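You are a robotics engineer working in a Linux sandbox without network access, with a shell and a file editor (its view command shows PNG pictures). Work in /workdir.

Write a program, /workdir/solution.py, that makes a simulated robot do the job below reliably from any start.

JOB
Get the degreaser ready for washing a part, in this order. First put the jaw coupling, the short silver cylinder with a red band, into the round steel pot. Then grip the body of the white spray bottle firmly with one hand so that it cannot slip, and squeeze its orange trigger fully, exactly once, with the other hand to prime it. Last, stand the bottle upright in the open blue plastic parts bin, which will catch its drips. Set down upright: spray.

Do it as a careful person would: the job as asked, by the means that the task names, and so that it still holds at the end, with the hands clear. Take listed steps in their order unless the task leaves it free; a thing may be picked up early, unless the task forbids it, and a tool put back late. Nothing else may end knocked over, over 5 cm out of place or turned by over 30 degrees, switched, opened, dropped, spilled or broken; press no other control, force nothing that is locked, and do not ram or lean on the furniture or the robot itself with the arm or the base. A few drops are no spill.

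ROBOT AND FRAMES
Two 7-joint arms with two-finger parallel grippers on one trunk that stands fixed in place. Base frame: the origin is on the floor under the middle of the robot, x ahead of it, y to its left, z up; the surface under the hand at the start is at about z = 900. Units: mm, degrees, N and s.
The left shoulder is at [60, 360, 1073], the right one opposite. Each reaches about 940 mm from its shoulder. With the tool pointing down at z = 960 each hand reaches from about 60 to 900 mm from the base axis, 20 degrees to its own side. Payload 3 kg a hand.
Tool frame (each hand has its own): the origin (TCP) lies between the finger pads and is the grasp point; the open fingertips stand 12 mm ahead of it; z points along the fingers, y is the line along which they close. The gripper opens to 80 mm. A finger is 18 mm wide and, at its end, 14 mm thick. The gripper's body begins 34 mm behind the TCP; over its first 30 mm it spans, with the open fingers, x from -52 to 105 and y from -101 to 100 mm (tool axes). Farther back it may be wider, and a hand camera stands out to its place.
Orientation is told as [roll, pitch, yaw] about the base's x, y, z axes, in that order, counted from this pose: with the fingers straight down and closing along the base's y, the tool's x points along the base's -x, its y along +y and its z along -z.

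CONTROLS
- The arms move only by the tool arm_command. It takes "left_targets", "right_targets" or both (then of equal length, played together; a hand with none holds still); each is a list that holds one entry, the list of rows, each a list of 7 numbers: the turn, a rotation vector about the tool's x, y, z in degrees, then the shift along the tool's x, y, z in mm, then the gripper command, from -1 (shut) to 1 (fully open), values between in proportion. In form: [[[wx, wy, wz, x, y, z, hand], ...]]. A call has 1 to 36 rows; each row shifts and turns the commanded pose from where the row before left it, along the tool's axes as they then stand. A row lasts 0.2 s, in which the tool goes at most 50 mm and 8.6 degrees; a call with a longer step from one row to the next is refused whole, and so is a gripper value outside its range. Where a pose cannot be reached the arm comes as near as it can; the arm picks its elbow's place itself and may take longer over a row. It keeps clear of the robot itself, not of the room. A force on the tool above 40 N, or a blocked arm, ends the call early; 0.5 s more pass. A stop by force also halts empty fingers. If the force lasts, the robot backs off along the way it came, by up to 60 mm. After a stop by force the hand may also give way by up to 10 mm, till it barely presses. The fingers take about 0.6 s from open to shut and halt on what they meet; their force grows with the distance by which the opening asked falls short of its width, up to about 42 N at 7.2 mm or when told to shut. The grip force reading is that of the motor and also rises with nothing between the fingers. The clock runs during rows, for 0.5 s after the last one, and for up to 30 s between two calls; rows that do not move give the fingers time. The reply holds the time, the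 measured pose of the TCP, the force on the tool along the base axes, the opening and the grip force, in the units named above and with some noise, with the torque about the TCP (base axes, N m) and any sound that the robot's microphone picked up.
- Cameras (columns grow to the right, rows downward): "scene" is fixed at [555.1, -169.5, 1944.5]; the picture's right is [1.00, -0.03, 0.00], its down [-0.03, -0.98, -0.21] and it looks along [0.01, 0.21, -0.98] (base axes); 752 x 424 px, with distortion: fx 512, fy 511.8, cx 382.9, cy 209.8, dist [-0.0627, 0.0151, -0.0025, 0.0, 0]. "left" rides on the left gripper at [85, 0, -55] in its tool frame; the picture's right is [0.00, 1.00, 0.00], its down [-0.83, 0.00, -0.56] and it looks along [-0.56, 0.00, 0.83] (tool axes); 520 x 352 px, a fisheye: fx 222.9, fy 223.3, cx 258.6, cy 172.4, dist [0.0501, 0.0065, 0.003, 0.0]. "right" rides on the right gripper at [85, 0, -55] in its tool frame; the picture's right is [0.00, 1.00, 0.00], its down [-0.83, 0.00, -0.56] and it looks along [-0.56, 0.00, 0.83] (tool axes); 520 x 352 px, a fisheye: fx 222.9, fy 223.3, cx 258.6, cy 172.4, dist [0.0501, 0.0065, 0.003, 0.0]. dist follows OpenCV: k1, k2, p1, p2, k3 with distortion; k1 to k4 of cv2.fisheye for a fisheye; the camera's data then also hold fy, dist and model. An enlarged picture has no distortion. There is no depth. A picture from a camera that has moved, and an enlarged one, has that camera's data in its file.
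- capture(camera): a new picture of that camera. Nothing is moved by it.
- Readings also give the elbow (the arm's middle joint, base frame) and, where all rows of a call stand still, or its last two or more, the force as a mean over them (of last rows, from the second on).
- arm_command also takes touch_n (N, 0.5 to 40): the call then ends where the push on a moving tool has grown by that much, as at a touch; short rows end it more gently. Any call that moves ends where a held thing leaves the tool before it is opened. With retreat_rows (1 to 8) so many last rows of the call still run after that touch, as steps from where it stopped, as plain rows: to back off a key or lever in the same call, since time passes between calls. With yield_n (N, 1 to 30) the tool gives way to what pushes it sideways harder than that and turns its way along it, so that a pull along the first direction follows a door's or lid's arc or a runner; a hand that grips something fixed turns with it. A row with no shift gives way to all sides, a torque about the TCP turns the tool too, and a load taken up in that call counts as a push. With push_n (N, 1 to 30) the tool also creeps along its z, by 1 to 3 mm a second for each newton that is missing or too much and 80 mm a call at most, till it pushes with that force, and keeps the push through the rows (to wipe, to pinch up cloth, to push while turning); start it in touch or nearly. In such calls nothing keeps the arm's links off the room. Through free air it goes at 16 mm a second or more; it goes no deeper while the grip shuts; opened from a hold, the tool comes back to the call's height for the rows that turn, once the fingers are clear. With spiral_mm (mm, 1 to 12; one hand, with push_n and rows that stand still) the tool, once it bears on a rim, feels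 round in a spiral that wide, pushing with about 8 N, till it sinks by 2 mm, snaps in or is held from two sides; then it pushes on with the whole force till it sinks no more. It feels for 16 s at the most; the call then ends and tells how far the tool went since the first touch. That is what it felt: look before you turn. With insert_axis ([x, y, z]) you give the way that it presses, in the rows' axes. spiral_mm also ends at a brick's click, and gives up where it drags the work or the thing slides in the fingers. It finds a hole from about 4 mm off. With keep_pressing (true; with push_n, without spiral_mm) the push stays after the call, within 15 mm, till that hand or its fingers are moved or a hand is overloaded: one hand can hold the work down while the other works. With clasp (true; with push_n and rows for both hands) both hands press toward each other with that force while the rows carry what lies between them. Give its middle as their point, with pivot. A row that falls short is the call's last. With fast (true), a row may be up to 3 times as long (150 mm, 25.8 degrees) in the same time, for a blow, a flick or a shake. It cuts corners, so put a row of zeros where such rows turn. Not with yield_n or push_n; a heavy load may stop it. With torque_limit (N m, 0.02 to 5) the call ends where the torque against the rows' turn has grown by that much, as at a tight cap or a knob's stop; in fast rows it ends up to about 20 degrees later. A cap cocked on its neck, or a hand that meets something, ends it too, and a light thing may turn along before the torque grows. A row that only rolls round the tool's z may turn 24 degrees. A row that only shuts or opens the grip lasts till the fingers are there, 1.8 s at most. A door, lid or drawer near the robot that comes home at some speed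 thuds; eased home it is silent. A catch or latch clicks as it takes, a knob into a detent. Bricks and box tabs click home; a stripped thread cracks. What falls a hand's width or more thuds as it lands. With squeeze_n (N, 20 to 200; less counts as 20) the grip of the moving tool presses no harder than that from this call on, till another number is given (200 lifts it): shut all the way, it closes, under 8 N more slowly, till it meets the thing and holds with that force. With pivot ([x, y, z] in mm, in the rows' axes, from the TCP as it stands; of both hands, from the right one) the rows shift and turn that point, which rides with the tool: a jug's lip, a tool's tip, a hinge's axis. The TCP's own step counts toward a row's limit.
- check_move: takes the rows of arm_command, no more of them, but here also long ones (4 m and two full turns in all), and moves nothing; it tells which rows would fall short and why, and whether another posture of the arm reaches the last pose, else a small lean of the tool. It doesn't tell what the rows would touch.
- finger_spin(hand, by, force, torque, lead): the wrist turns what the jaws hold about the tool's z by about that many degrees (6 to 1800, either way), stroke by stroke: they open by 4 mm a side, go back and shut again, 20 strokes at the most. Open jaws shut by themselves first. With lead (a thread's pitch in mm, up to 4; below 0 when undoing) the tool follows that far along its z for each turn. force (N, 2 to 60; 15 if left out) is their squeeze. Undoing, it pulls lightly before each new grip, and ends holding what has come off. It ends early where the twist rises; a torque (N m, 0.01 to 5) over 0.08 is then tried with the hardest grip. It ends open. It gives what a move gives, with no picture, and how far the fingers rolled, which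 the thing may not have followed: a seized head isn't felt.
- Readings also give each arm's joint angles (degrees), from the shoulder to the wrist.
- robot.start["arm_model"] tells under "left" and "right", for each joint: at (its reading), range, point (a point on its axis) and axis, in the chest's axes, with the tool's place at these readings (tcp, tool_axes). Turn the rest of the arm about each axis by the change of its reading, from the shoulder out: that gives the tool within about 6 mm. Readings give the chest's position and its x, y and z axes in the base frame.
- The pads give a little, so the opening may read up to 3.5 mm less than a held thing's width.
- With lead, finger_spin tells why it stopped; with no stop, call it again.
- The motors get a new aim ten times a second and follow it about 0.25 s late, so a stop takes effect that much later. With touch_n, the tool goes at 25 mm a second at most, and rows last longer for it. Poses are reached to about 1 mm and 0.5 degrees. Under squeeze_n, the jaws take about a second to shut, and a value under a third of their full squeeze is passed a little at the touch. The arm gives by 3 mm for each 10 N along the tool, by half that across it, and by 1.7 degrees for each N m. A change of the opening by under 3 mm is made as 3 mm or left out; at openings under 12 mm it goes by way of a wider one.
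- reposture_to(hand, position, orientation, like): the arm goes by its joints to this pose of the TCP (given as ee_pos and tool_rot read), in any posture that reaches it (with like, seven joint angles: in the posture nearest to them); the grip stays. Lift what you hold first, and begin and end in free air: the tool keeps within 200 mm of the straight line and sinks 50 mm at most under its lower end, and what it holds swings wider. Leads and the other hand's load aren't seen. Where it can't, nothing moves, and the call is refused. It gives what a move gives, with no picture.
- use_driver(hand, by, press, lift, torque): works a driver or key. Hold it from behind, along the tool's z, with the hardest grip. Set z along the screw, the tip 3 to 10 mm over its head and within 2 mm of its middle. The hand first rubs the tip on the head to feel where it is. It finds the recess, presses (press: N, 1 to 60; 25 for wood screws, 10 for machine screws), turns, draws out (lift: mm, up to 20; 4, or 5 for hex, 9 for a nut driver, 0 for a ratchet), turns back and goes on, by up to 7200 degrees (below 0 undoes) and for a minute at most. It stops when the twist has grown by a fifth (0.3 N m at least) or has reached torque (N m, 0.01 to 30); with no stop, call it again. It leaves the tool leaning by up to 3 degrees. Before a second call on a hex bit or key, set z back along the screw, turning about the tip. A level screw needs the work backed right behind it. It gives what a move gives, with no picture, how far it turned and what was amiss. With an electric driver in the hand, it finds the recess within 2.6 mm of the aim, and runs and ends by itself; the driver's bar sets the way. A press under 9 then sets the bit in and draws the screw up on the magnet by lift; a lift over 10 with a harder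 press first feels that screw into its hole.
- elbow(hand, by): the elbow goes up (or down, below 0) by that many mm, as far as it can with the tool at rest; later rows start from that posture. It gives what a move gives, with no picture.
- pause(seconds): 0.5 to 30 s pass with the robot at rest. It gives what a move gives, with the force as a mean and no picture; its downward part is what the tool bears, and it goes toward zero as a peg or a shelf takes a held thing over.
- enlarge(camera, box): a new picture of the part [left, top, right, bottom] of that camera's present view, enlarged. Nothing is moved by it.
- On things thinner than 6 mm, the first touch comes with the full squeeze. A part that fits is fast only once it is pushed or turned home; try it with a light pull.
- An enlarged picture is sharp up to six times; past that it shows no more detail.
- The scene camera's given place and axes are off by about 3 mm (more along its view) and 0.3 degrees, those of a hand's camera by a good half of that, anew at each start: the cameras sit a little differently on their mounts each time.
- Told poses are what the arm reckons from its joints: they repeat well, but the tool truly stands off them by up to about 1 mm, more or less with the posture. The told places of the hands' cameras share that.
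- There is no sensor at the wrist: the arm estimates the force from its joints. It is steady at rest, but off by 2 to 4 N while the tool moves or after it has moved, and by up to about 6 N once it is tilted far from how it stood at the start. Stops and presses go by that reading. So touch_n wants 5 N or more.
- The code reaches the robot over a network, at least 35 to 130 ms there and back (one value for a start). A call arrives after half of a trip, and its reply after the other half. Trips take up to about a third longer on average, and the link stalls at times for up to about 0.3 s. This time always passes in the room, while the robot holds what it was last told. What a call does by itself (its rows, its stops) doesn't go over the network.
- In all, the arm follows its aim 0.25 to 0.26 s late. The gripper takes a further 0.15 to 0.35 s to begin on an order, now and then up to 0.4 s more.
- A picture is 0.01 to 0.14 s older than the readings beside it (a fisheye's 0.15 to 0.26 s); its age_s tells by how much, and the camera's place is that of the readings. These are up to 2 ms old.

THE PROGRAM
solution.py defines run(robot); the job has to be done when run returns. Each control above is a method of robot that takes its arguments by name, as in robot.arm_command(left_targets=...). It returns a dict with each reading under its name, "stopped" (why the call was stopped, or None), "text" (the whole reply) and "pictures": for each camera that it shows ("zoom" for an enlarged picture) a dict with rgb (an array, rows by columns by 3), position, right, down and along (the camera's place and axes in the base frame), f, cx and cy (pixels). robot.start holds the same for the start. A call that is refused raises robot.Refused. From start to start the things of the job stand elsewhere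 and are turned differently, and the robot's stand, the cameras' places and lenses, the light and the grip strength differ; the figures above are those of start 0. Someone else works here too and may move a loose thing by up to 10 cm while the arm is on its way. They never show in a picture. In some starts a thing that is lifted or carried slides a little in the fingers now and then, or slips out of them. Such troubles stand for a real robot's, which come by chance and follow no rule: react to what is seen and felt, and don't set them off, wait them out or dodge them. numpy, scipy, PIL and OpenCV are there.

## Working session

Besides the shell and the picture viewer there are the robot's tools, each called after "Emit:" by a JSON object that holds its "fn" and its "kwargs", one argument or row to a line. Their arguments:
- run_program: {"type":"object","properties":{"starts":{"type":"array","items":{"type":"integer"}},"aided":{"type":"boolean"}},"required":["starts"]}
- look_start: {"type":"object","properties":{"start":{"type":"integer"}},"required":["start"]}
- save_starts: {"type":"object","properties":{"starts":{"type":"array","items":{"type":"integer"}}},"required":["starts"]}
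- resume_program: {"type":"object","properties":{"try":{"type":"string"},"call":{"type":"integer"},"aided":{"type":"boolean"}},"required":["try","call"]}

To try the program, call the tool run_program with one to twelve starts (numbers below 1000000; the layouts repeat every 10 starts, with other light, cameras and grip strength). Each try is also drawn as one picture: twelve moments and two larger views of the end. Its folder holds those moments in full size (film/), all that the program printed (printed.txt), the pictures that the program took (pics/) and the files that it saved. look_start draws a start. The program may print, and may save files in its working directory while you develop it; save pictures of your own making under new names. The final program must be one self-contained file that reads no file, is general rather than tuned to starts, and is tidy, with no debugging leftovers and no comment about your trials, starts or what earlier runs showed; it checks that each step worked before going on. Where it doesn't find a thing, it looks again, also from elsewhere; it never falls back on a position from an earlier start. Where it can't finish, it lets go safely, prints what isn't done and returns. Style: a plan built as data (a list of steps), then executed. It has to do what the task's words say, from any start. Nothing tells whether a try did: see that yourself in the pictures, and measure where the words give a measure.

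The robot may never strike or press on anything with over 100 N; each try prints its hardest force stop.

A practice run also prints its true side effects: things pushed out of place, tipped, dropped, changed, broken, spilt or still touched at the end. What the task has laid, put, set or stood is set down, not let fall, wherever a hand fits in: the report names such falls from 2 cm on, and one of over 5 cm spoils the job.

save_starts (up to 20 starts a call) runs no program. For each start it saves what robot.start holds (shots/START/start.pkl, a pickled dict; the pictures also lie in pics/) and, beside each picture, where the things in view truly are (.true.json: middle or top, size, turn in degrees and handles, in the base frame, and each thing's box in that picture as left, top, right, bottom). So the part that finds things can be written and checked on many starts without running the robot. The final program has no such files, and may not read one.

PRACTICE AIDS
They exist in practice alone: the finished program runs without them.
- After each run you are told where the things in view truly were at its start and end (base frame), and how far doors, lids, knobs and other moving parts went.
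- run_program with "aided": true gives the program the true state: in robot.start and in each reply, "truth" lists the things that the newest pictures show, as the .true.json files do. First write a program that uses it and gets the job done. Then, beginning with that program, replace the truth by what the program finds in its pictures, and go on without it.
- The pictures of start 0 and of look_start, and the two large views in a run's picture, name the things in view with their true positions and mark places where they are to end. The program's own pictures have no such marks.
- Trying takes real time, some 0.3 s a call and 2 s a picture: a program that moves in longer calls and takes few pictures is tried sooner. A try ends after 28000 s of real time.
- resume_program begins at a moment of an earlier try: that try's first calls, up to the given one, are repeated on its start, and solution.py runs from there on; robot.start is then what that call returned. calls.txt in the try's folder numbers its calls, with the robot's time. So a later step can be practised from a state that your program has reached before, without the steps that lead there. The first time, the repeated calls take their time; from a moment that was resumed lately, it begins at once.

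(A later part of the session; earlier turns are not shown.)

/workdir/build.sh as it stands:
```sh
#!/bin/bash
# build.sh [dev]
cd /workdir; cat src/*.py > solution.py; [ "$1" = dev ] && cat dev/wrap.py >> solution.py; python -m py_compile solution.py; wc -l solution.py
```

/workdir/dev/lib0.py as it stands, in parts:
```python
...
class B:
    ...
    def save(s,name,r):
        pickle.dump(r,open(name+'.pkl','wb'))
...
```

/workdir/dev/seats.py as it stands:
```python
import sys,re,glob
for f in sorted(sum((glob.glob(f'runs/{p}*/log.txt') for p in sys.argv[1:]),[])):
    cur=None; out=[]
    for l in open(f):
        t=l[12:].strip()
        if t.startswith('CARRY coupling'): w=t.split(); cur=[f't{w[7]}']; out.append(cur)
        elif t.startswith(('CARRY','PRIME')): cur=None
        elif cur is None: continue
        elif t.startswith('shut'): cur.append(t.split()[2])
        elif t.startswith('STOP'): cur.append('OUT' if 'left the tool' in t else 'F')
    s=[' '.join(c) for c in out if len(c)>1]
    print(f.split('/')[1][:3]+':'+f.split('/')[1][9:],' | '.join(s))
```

```bash
cd /workdir; cat dev/wrap.py; python3 dev/seats.py 0 | grep -v ': *$' | awk 'NF>1' | tail -90; for s in 232 237 239 240; do echo == $s; grep -n "" runs/059_start$s/calls.txt | head -0; done
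```

```text
# ======== development logging only ========
import time as _time, pickle as _pickle, builtins as _b, traceback as _tb
_log=open('log.txt','w',buffering=1); _T={}; _now=[0.0]; _n=[0]
def L(*a): _b.print(f'[{_n[0]:3d} {_now[0]:5.0f}]',*a,file=_log)
def print(*a): L('PRINT',*a); _b.print(*a)
_NAMES={'jaw coupling':'coupling','oil pot':'pot','degreaser spray':'bottle','blue parts bin':'bin'}
def _truth(r):
    for t in r.get('truth') or []:
        n=_NAMES.get(t['name'])
        if t['name']=='degreaser spray trigger': _T['trigger']=t['now']
        if not n: continue
        c=t.get('centre',t.get('top')); z=t['foot_top_z'][0] if 'foot_top_z' in t else 900.
        p=np.array([c[0],c[1],z,t['yaw']],float)
        if n=='bottle': p[3]=(p[3]+360)%360-180; p[:2]-=3.0*unit(p[3])[:2]
        if n=='bin': p[3]=wrap(p[3]-90)
        _C[n]=np.array(c,float); _T[n]=p; _T[n+'_tilt']=t.get('tilt',0)
def _err(n,p):
    if n not in _T: return ''
    e=p-_T[n]; e[3]=wrap(e[3]) if n in('bottle','bin') else 0
    return f'err {np.round(e,1).tolist()} tilt {_T[n+"_tilt"]}'
class _Robot:
    def __init__(s,r): s._r=r; s.start=r.start; s.Refused=r.Refused; s.pics=[]; _truth(r.start)
    def __getattr__(s,k):
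        def f(**kw):
            _n[0]+=1; r=getattr(s._r,k)(**kw); _now[0]=r.get('time_s',_now[0]); _truth(r)
            if r.get('stopped') and 'as much as was asked' not in r['stopped']: L('STOP',r['stopped'])
            for line in r['text'].splitlines():
                if line.startswith('heard') or 'leant' in line: L(line)
            if r.get('pictures'): s.pics.append((_n[0],k,kw,r['pictures'],dict(_T)))
            return r
        return f
def _patch(cls,name,after):
    f=getattr(cls,name)
    def g(self,*a,**k):
        t=_time.process_time(); r=f(self,*a,**k); after(self,r,_time.process_time()-t,*a,**k); return r
    setattr(cls,name,g)
_patch(Job,'survey',lambda s,r,t: [L('survey',n,np.round(p).tolist(),_err(n,p)) for n,p in s.bench.things.items()]+[L('  cpu',round(t,1),'joints',[np.round(np.degrees(h.joints)).tolist() for h in s.hands])])
_patch(Job,'sight',lambda s,r,t,h,n,*a: L('track',h.name,n,r is not None,np.round(s.bench.things[n] if r is None else r).tolist(),_err(n,s.bench.things[n] if r is None else r),'tcp z',h.pose[2]))
_patch(Job,'look_for_changes',lambda s,r,t,*ns: L('changes',r,[(n,_err(n,s.bench.things[n])) for n in ns]))
_patch(Hand,'shut',lambda s,r,t: L('shut',s.name,r,s.squeeze))
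_patch(Hand,'feel',lambda s,r,t,goal,force: L('feel',s.name,'left',round(r,1),'z',s.pose[2],'w',s.width,s.reading[s.name+'_force']))
class _Free:
    def cases(s,c): return s
    def gap(s,b,table=True): return np.full(len(b),999.)
_mv=Hand.move
def _move(self,goal,step=FAST,**k):
    far=np.linalg.norm(goal-self.pose)>60
    if far: j,c=self.arm.trace(self.joints,self.pose,[(goal,_Free(),None)]); 
    try: _mv(self,goal,step,**k)
    finally:
        if far: L('move',self.name,np.round(goal).tolist(),'off',round(float(np.linalg.norm(goal-self.pose)),1),'dq',np.round(np.degrees(abs(self.joints-j[0]).max())),'w',self.width)
Hand.move=_move
def _G(g): return f'{g.hand.name} {g.grip.part.name.split()[-1]} turn {g.grip.turn} tilt {g.grip.tilt} over {g.overhead:.0f}'
def _say(a):
    _cur[0]=a
    if isinstance(a,Carry): return f'CARRY {a.thing} {_G(a.grasp)} {np.round(a.source).tolist()} -> {np.round(a.target).tolist()} {a.container}'
    return f'PRIME {_G(a.hold)} | {_G(a.squeeze)}'
_cur=[None]; _C={}; _last=[None]
_snd=Hand._send
def _send(self,rows,**o):
    r=_snd(self,rows,**o); a=_cur[0]
    if isinstance(a,Carry) and a.grasp.hand is self and a.thing in _C and self.grip_order==-1:
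        rel=(_C[a.thing]-self.pose[:3])@np.array([unit(self.pose[3]),unit(self.pose[3]+90),[0,0,1]]).T
        now=np.array([*rel,_T[a.thing+'_tilt']])
        if _last[0] is None or abs(now-_last[0]).max()>1.9: L('  inhand',np.round(now).tolist(),'z',self.pose[2],'w',self.width); _last[0]=now
    return r
Hand._send=_send
for _k,_f in list(SKILLS.items()):
    SKILLS[_k]=lambda job,a,_f=_f:(L(_say(a)),_f(job,a))
_run=run
def run(robot):
    r=_Robot(robot)
    try: _run(r)
    except Exception: L(_tb.format_exc()); raise
    finally:
        for p in r.pics:
            for pic in p[3].values(): pic['rgb']=cv2.imencode('.png',pic['rgb'])[1]
        _pickle.dump(r.pics,open('pics.pkl','wb'))
013:23 t90 38.0 OUT | t90 38.0
013:24 t90 53.4 38.0
013:26 t75 37.7
013:27 t90 37.7
013:28 t90 53.0 | t75 53.0 37.9 OUT | t75 37.9
013:29 t75 53.4 37.8
013:4 t90 53.3 37.9
013:5 t90 52.2
016:22 t75 51.8 OUT
016:26 t90 37.7 OUT | t90 37.7 OUT
016:30 t90 38.0
016:31 t90 37.8
016:32 t75 37.8
016:33 t90 38.0
016:34 t90 51.8 37.8
016:35 t90 38.5 OUT | t90 38.2 | t90 38.5
016:36 t90 38.0
016:37 t90 51.8 37.9 OUT | t75 53.0 37.9
016:38 t90 52.8 OUT | t90 37.8 OUT | t75 37.8
016:39 t75 37.9
022:50 t90 37.7
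022:51 t90 37.9
022:55 t90 52.3 53.5 52.5 37.8
026:22 t75 52.0 38.0 OUT | t90 52.4 38.0 OUT | t90 38.0 OUT | t75 38.0
026:26 t90 37.7
026:34 t90 53.3 37.8 OUT | t90 37.8
026:37 t90 53.3 37.9
026:39 t75 53.4 37.9 OUT | t75 37.9
026:52 t75 51.7 37.8
026:53 t90 37.9 OUT | t90 37.9 OUT | t90 52.9 37.9 OUT | t75 37.9
026:54 t90 53.5 38.5
026:56 t90 37.9
026:57 t90 38.2
026:58 t75 37.9
026:59 t75 53.6 38.0 OUT | t75 38.0
027:26 t90 53.3 37.7 OUT | t75 37.7 OUT | t75 51.1 OUT | t90 37.7
027:52 t75 51.7 37.8
027:54 t90 53.5 38.5
027:56 t90 37.9
027:60 t75 37.9
027:61 t90 37.8 F
027:63 t90 38.4 OUT | t90 38.1
027:64 t90 53.6 38.0
027:65 t90 37.8 OUT | t90 51.3 OUT | t90 37.8 OUT | t75 52.4 37.8 OUT | t75 53.4 37.8
027:67 t90 53.5 37.8
027:68 t90 52.9 53.4 39.8
027:69 t75 53.5 38.0
028:61 t90 37.8
028:69 t75 53.5 38.0
028:70 t90 37.9
028:71 t90 37.7
028:72 t75 51.8 38.0
028:73 t90 37.9
028:74 t90 37.8
028:75 t90 52.0 53.6 52.4 38.0
028:76 t90 38.0
028:77 t90 53.4 37.7
028:78 t90 52.8 53.4 51.5 37.8 OUT | t75 51.5 37.8
028:79 t75 37.8
034:124 t90 53.3 37.8
050:107 t90 49.9 49.9 49.9 49.9 F | t75 37.8
050:134 t90 38.1 OUT | t75 38.1
050:141 t90 38.2 OUT | t90 53.5 38.2 OUT | t75 38.2
050:142 t75 38.2
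050:22 t75 51.8 38.0
050:26 t90 38.1
050:53 t90 50.7 50.7 50.0 OUT | t90 38.1
050:65 t90 52.4
051:107 t90 53.8 38.2 OUT | t90 50.7 37.8
051:126 t90 49.8 53.5 53.5 50.5 50.5 49.8 50.5 OUT | t90 50.8 38.0
051:130 t90 38.1
051:141 t90 38.3 OUT | t90 38.2
051:28 t90 50.6 51.4 49.9 49.9 50.6 OUT | t75 50.2 38.1 OUT | t75 38.1
051:35 t90 38.2
051:38 t75 38.1
051:53 t90 38.1 OUT | t75 38.1
051:59 t75 53.8 38.0
051:6 t90 37.9
051:65 t90 52.2 OUT | t90 50.5 53.4 OUT | t90 53.4 38.0
051:78 t90 38.1
052:107 t90 53.8 38.2
052:126 t90 38.0
052:22 t75 52.0 38.0
052:28 t90 53.0 53.8 39.8
052:53 t90 38.1
052:64 t90 38.0
052:65 t90 53.6 38.0
052:68 t90 53.0 53.6 38.9
052:69 t75 53.5 38.0
052:75 t90 52.4 53.6 52.8 38.4
== 232
== 237
== 239
== 240
```

```bash
cd /workdir; ./build.sh dev
```

```text
1627 solution.py
```

Emit:
{"fn": "run_program", "kwargs": {
  "starts": [240,237],
  "aided": true
}}

```text
start 240: the program ran to its end; ended at 321 s after 188 calls; force stops 0; side effects: none; picture: runs/060_start240/film.png
truly, at the start (base frame, mm): jaw coupling middle [775.0, -229.0, 928.0], turned 113.0 degrees; oil pot middle [574.0, 49.0, 940.0], turned -29.0 degrees; degreaser spray middle [752.0, 116.0, 1035.0], turned 1.0 degrees; degreaser spray trigger middle [715.0, 115.0, 1125.0], turned to -0.0 degrees (shut 0.0, open 20.0); blue parts bin top [635.0, 256.0, 904.0], turned -98.0 degrees; blue parts bin middle [635.0, 256.0, 945.0], turned -98.0 degrees; housing blank middle [400.0, 220.0, 915.0], turned -93.0 degrees; sponge middle [420.0, -220.0, 916.0]; housing blank middle [400.0, 100.0, 915.0], turned -86.0 degrees; housing blank middle [400.0, -20.0, 915.0], turned -79.0 degrees; belt pulley middle [591.0, -320.0, 915.0], turned -93.0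 degrees
truly, at the end (base frame, mm): jaw coupling middle [575.0, 50.0, 934.0], turned 135.0 degrees; oil pot middle [574.0, 49.0, 940.0], turned -29.0 degrees; degreaser spray middle [633.0, 260.0, 1039.0], turned -32.0 degrees; degreaser spray trigger middle [602.0, 279.0, 1129.0], turned to -0.0 degrees (shut 0.0, open 20.0); bow shackle middle [400.0, -506.0, 910.0], turned -93.0 degrees; housing blank middle [400.0, 220.0, 915.0], turned -93.0 degrees; bow shackle middle [520.0, -506.0, 910.0], turned -86.0 degrees; sponge middle [420.0, -220.0, 916.0]
truly, parts that move: degreaser spray trigger turns from 0 (shut) to 20 (open) degrees: -0 at the start, -0 to 20 on the way, -0 at the end; main bench screw drawer slides from 0 (shut) to 400 (open) mm: 0 at the start, 0 to 0 on the way, 0 at the end
Done: put the jaw coupling into the pot
Done: hold the bottle and squeeze its trigger once
Done: stand the bottle in the bin

start 237: the program ran to its end; ended at 335 s after 193 calls; force stops 0; side effects: none; picture: runs/060_start237/film.png
truly, at the start (base frame, mm): jaw coupling middle [749.0, -318.0, 928.0], turned -164.0 degrees; oil pot middle [695.0, -194.0, 940.0], turned -6.0 degrees; degreaser spray middle [574.0, -213.0, 1035.0], turned 121.0 degrees; degreaser spray trigger middle [593.0, -245.0, 1125.0], turned to -0.0 degrees (shut 0.0, open 20.0); blue parts bin top [718.0, 249.0, 904.0], turned 144.0 degrees; blue parts bin middle [718.0, 249.0, 945.0], turned 144.0 degrees; bow shackle middle [520.0, -506.0, 910.0], turned -86.0 degrees; belt pulley middle [650.0, -472.0, 915.0], turned -93.0 degrees; bow shackle middle [400.0, -506.0, 910.0], turned -93.0 degrees; housing blank middle [400.0, 100.0, 915.0], turned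 -86.0 degrees; housing blank middle [400.0, -20.0, 915.0], turned -79.0 degrees; housing blank middle [400.0, 220.0, 915.0], turned -93.0 degrees; sponge middle [420.0, -220.0, 916.0]; hand file middle [800.0, -500.0, 911.0], turned -93.0 degrees; sanding block middle [620.0, -700.0, 915.0], turned 0.0 degrees
truly, at the end (base frame, mm): jaw coupling middle [694.0, -197.0, 934.0], turned 165.0 degrees; oil pot middle [695.0, -196.0, 940.0], turned -7.0 degrees; degreaser spray middle [715.0, 245.0, 1039.0], turned 67.0 degrees; degreaser spray trigger middle [701.0, 211.0, 1129.0], turned to -0.0 degrees (shut 0.0, open 20.0); bow shackle middle [400.0, -506.0, 910.0], turned -93.0 degrees; housing blank middle [400.0, 220.0, 915.0], turned -93.0 degrees; bow shackle middle [520.0, -506.0, 910.0], turned -86.0 degrees; sponge middle [420.0, -220.0, 916.0]
truly, parts that move: degreaser spray trigger turns from 0 (shut) to 20 (open) degrees: -0 at the start, -0 to 20 on the way, -0 at the end; main bench screw drawer slides from 0 (shut) to 400 (open) mm: 0 at the start, 0 to 0 on the way, 0 at the end; main bench gauge drawer slides from 0 (shut) to 400 (open) mm: 0 at the start, 0 to 0 on the way, 0 at the end
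Done: put the jaw coupling into the pot
Done: hold the bottle and squeeze its trigger once
Done: stand the bottle in the bin
```

```bash
cd /workdir; ./build.sh; cmp solution.py solution_v7.py && echo restored; for d in $(ls -d runs/*_start240 runs/*_start237 | grep -v 059); do echo == $d; grep -E "CARRY|shut|inhand|STOP|heard|PRIME" $d/log.txt | cut -c1-150 | head -60; done
```

```text
1547 solution.py
restored
== runs/060_start237
[ 12    12] CARRY bottle left neck turn 153 tilt 180 over 150 [575.0, -205.0, 900.0, -58.0] -> [525.0, 75.0, 900.0, -100.0] None
[ 30    62]   inhand [14.0, -1.0, -62.0, 1.0] z 1097.3 w 16.6
[ 30    62] shut left 16.6 28.8
[ 51    91] CARRY coupling right coupling turn 0 tilt 90 over 150 [748.0, -316.0, 900.0, -30.0] -> [696.0, -186.0, 906.0, -15.0] pot
[ 60   116]   inhand [1.0, -1.0, -22.0, 0.0] z 950.5 w 53.6
[ 60   116] shut right 53.6 28.6
[ 64   128] shut right 38.0 28.6
[ 89   161] PRIME left body turn 0 tilt 30 over 150 | right trigger turn 90 tilt 15 over 150
[107   194] shut left 54.5 29.2
[127   221] heard: click
[127   221] shut right 52.2 28.4
[147   249] CARRY bottle left neck turn 207 tilt 180 over 150 [526.0, 71.0, 900.0, -100.0] -> [720.0, 251.0, 904.0, 258.0] bin
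[165   284]   inhand [15.0, 1.0, -62.0, 1.0] z 1097.4 w 16.3
[165   284] shut left 16.3 29.0
[169   293]   inhand [13.0, 1.0, -62.0, 1.0] z 1218.4 w 16.1
== runs/060_start240
[ 11    10] CARRY coupling right coupling turn 0 tilt 90 over 0 [773.0, -231.0, 900.0, 15.0] -> [573.0, 50.0, 906.0, 45.0] pot
[ 19    32]   inhand [2.0, 1.0, -22.0, 0.0] z 950.3 w 37.7
[ 19    32] shut right 37.7 30.3
[ 45    68] CARRY bottle left neck turn 284 tilt 180 over 150 [757.0, 115.0, 900.0, -179.0] -> [525.0, -105.0, 900.0, 120.0] None
[ 64   118]   inhand [19.0, 2.0, -54.0, 0.0] z 1089.0 w 15.3
[ 64   118] shut left 15.3 29.7
[ 87   151] PRIME right body turn 0 tilt 30 over 0 | left trigger turn -90 tilt 15 over 150
[104   180] shut right 54.4 30.7
[124   206] heard: click
[124   206] shut left 51.3 30.2
[143   234] CARRY bottle right neck turn 120 tilt 180 over 150 [525.0, -102.0, 900.0, 122.0] -> [636.0, 256.0, 904.0, 147.0] bin
[162   273]   inhand [17.0, -3.0, -55.0, 0.0] z 1089.8 w 14.6
[162   273] shut right 14.6 30.5
```

```bash
cd /workdir; for d in runs/059_*; do cmp -s solution.py $d/solution.py && echo -n "same " || echo -n "DIFF "; done; echo; cp solution.py solution_final_v7.py; python3 - <<'E'
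import glob
from PIL import Image, ImageDraw
runs=sorted(glob.glob('/workdir/runs/059_*')); W,H=500,282
sheet=Image.new('RGB',(3*W,4*H))
for i,r in enumerate(runs):
    im=Image.open(sorted(glob.glob(r+'/pics/*_scene.png'))[-1]).convert('RGB').resize((W,H))
    ImageDraw.Draw(im).text((4,4),r[-3:],fill=(255,255,0)); sheet.paste(im,(i%3*W,i//3*H))
sheet.save('/tmp/ends059.png')
E
```

```text
same same same same same same same same same same same same 
```

View /tmp/ends059.png

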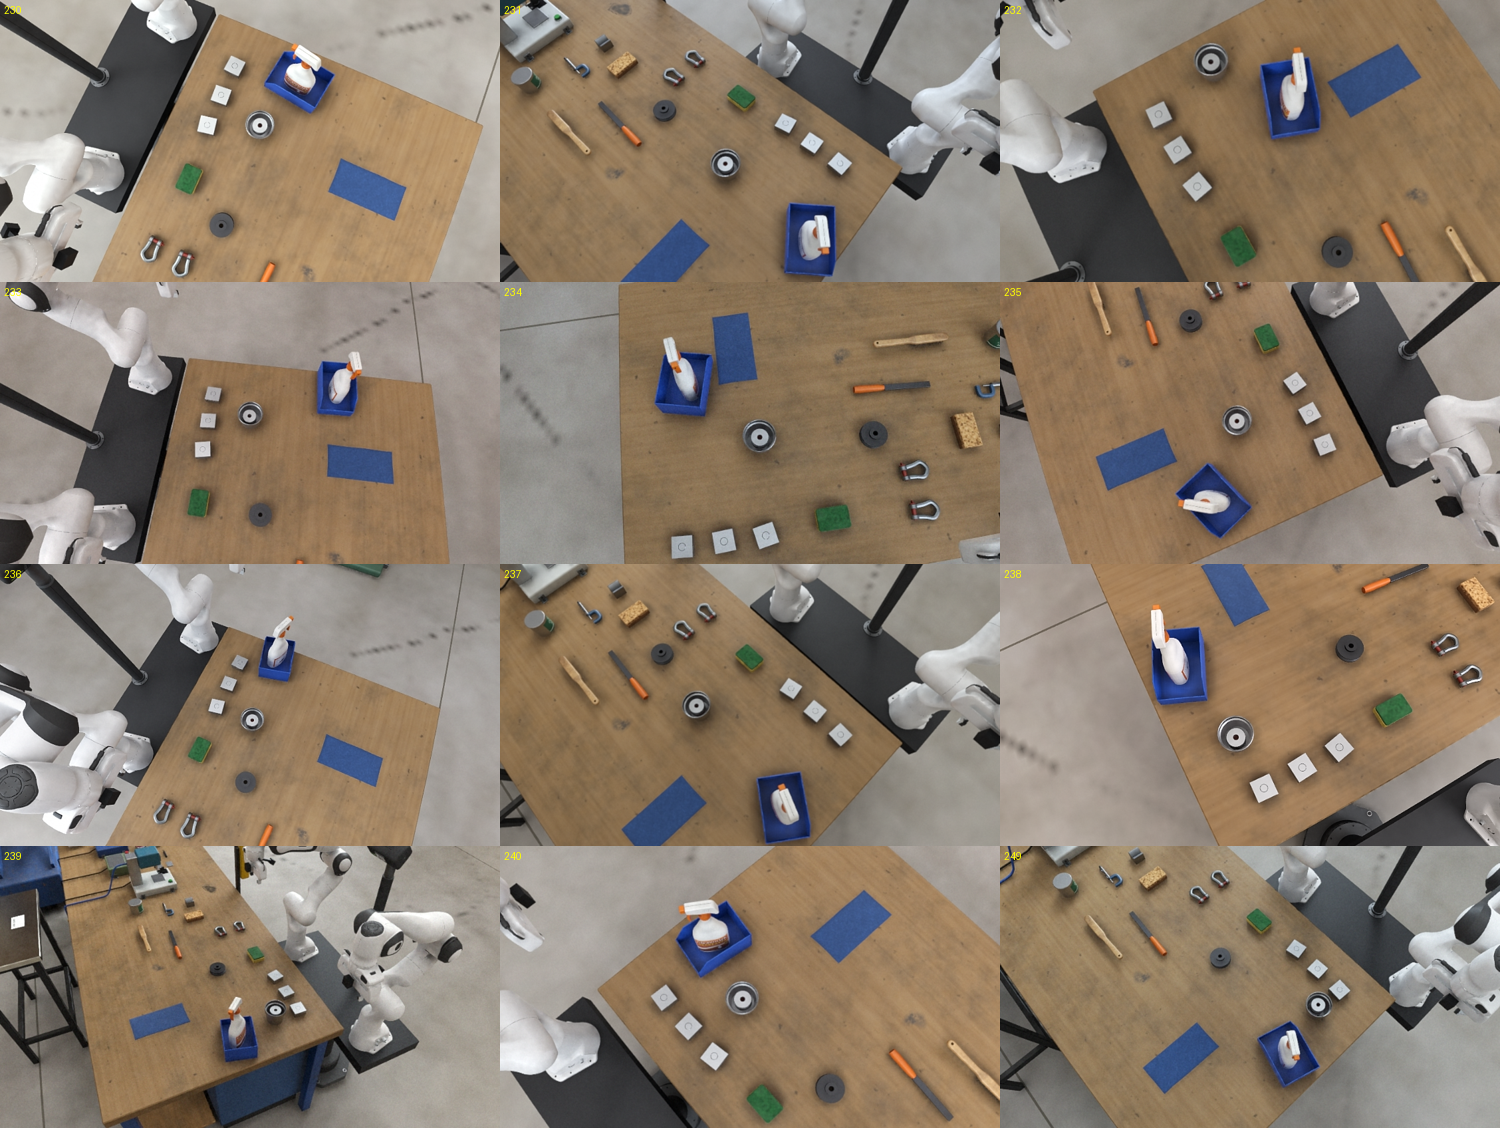

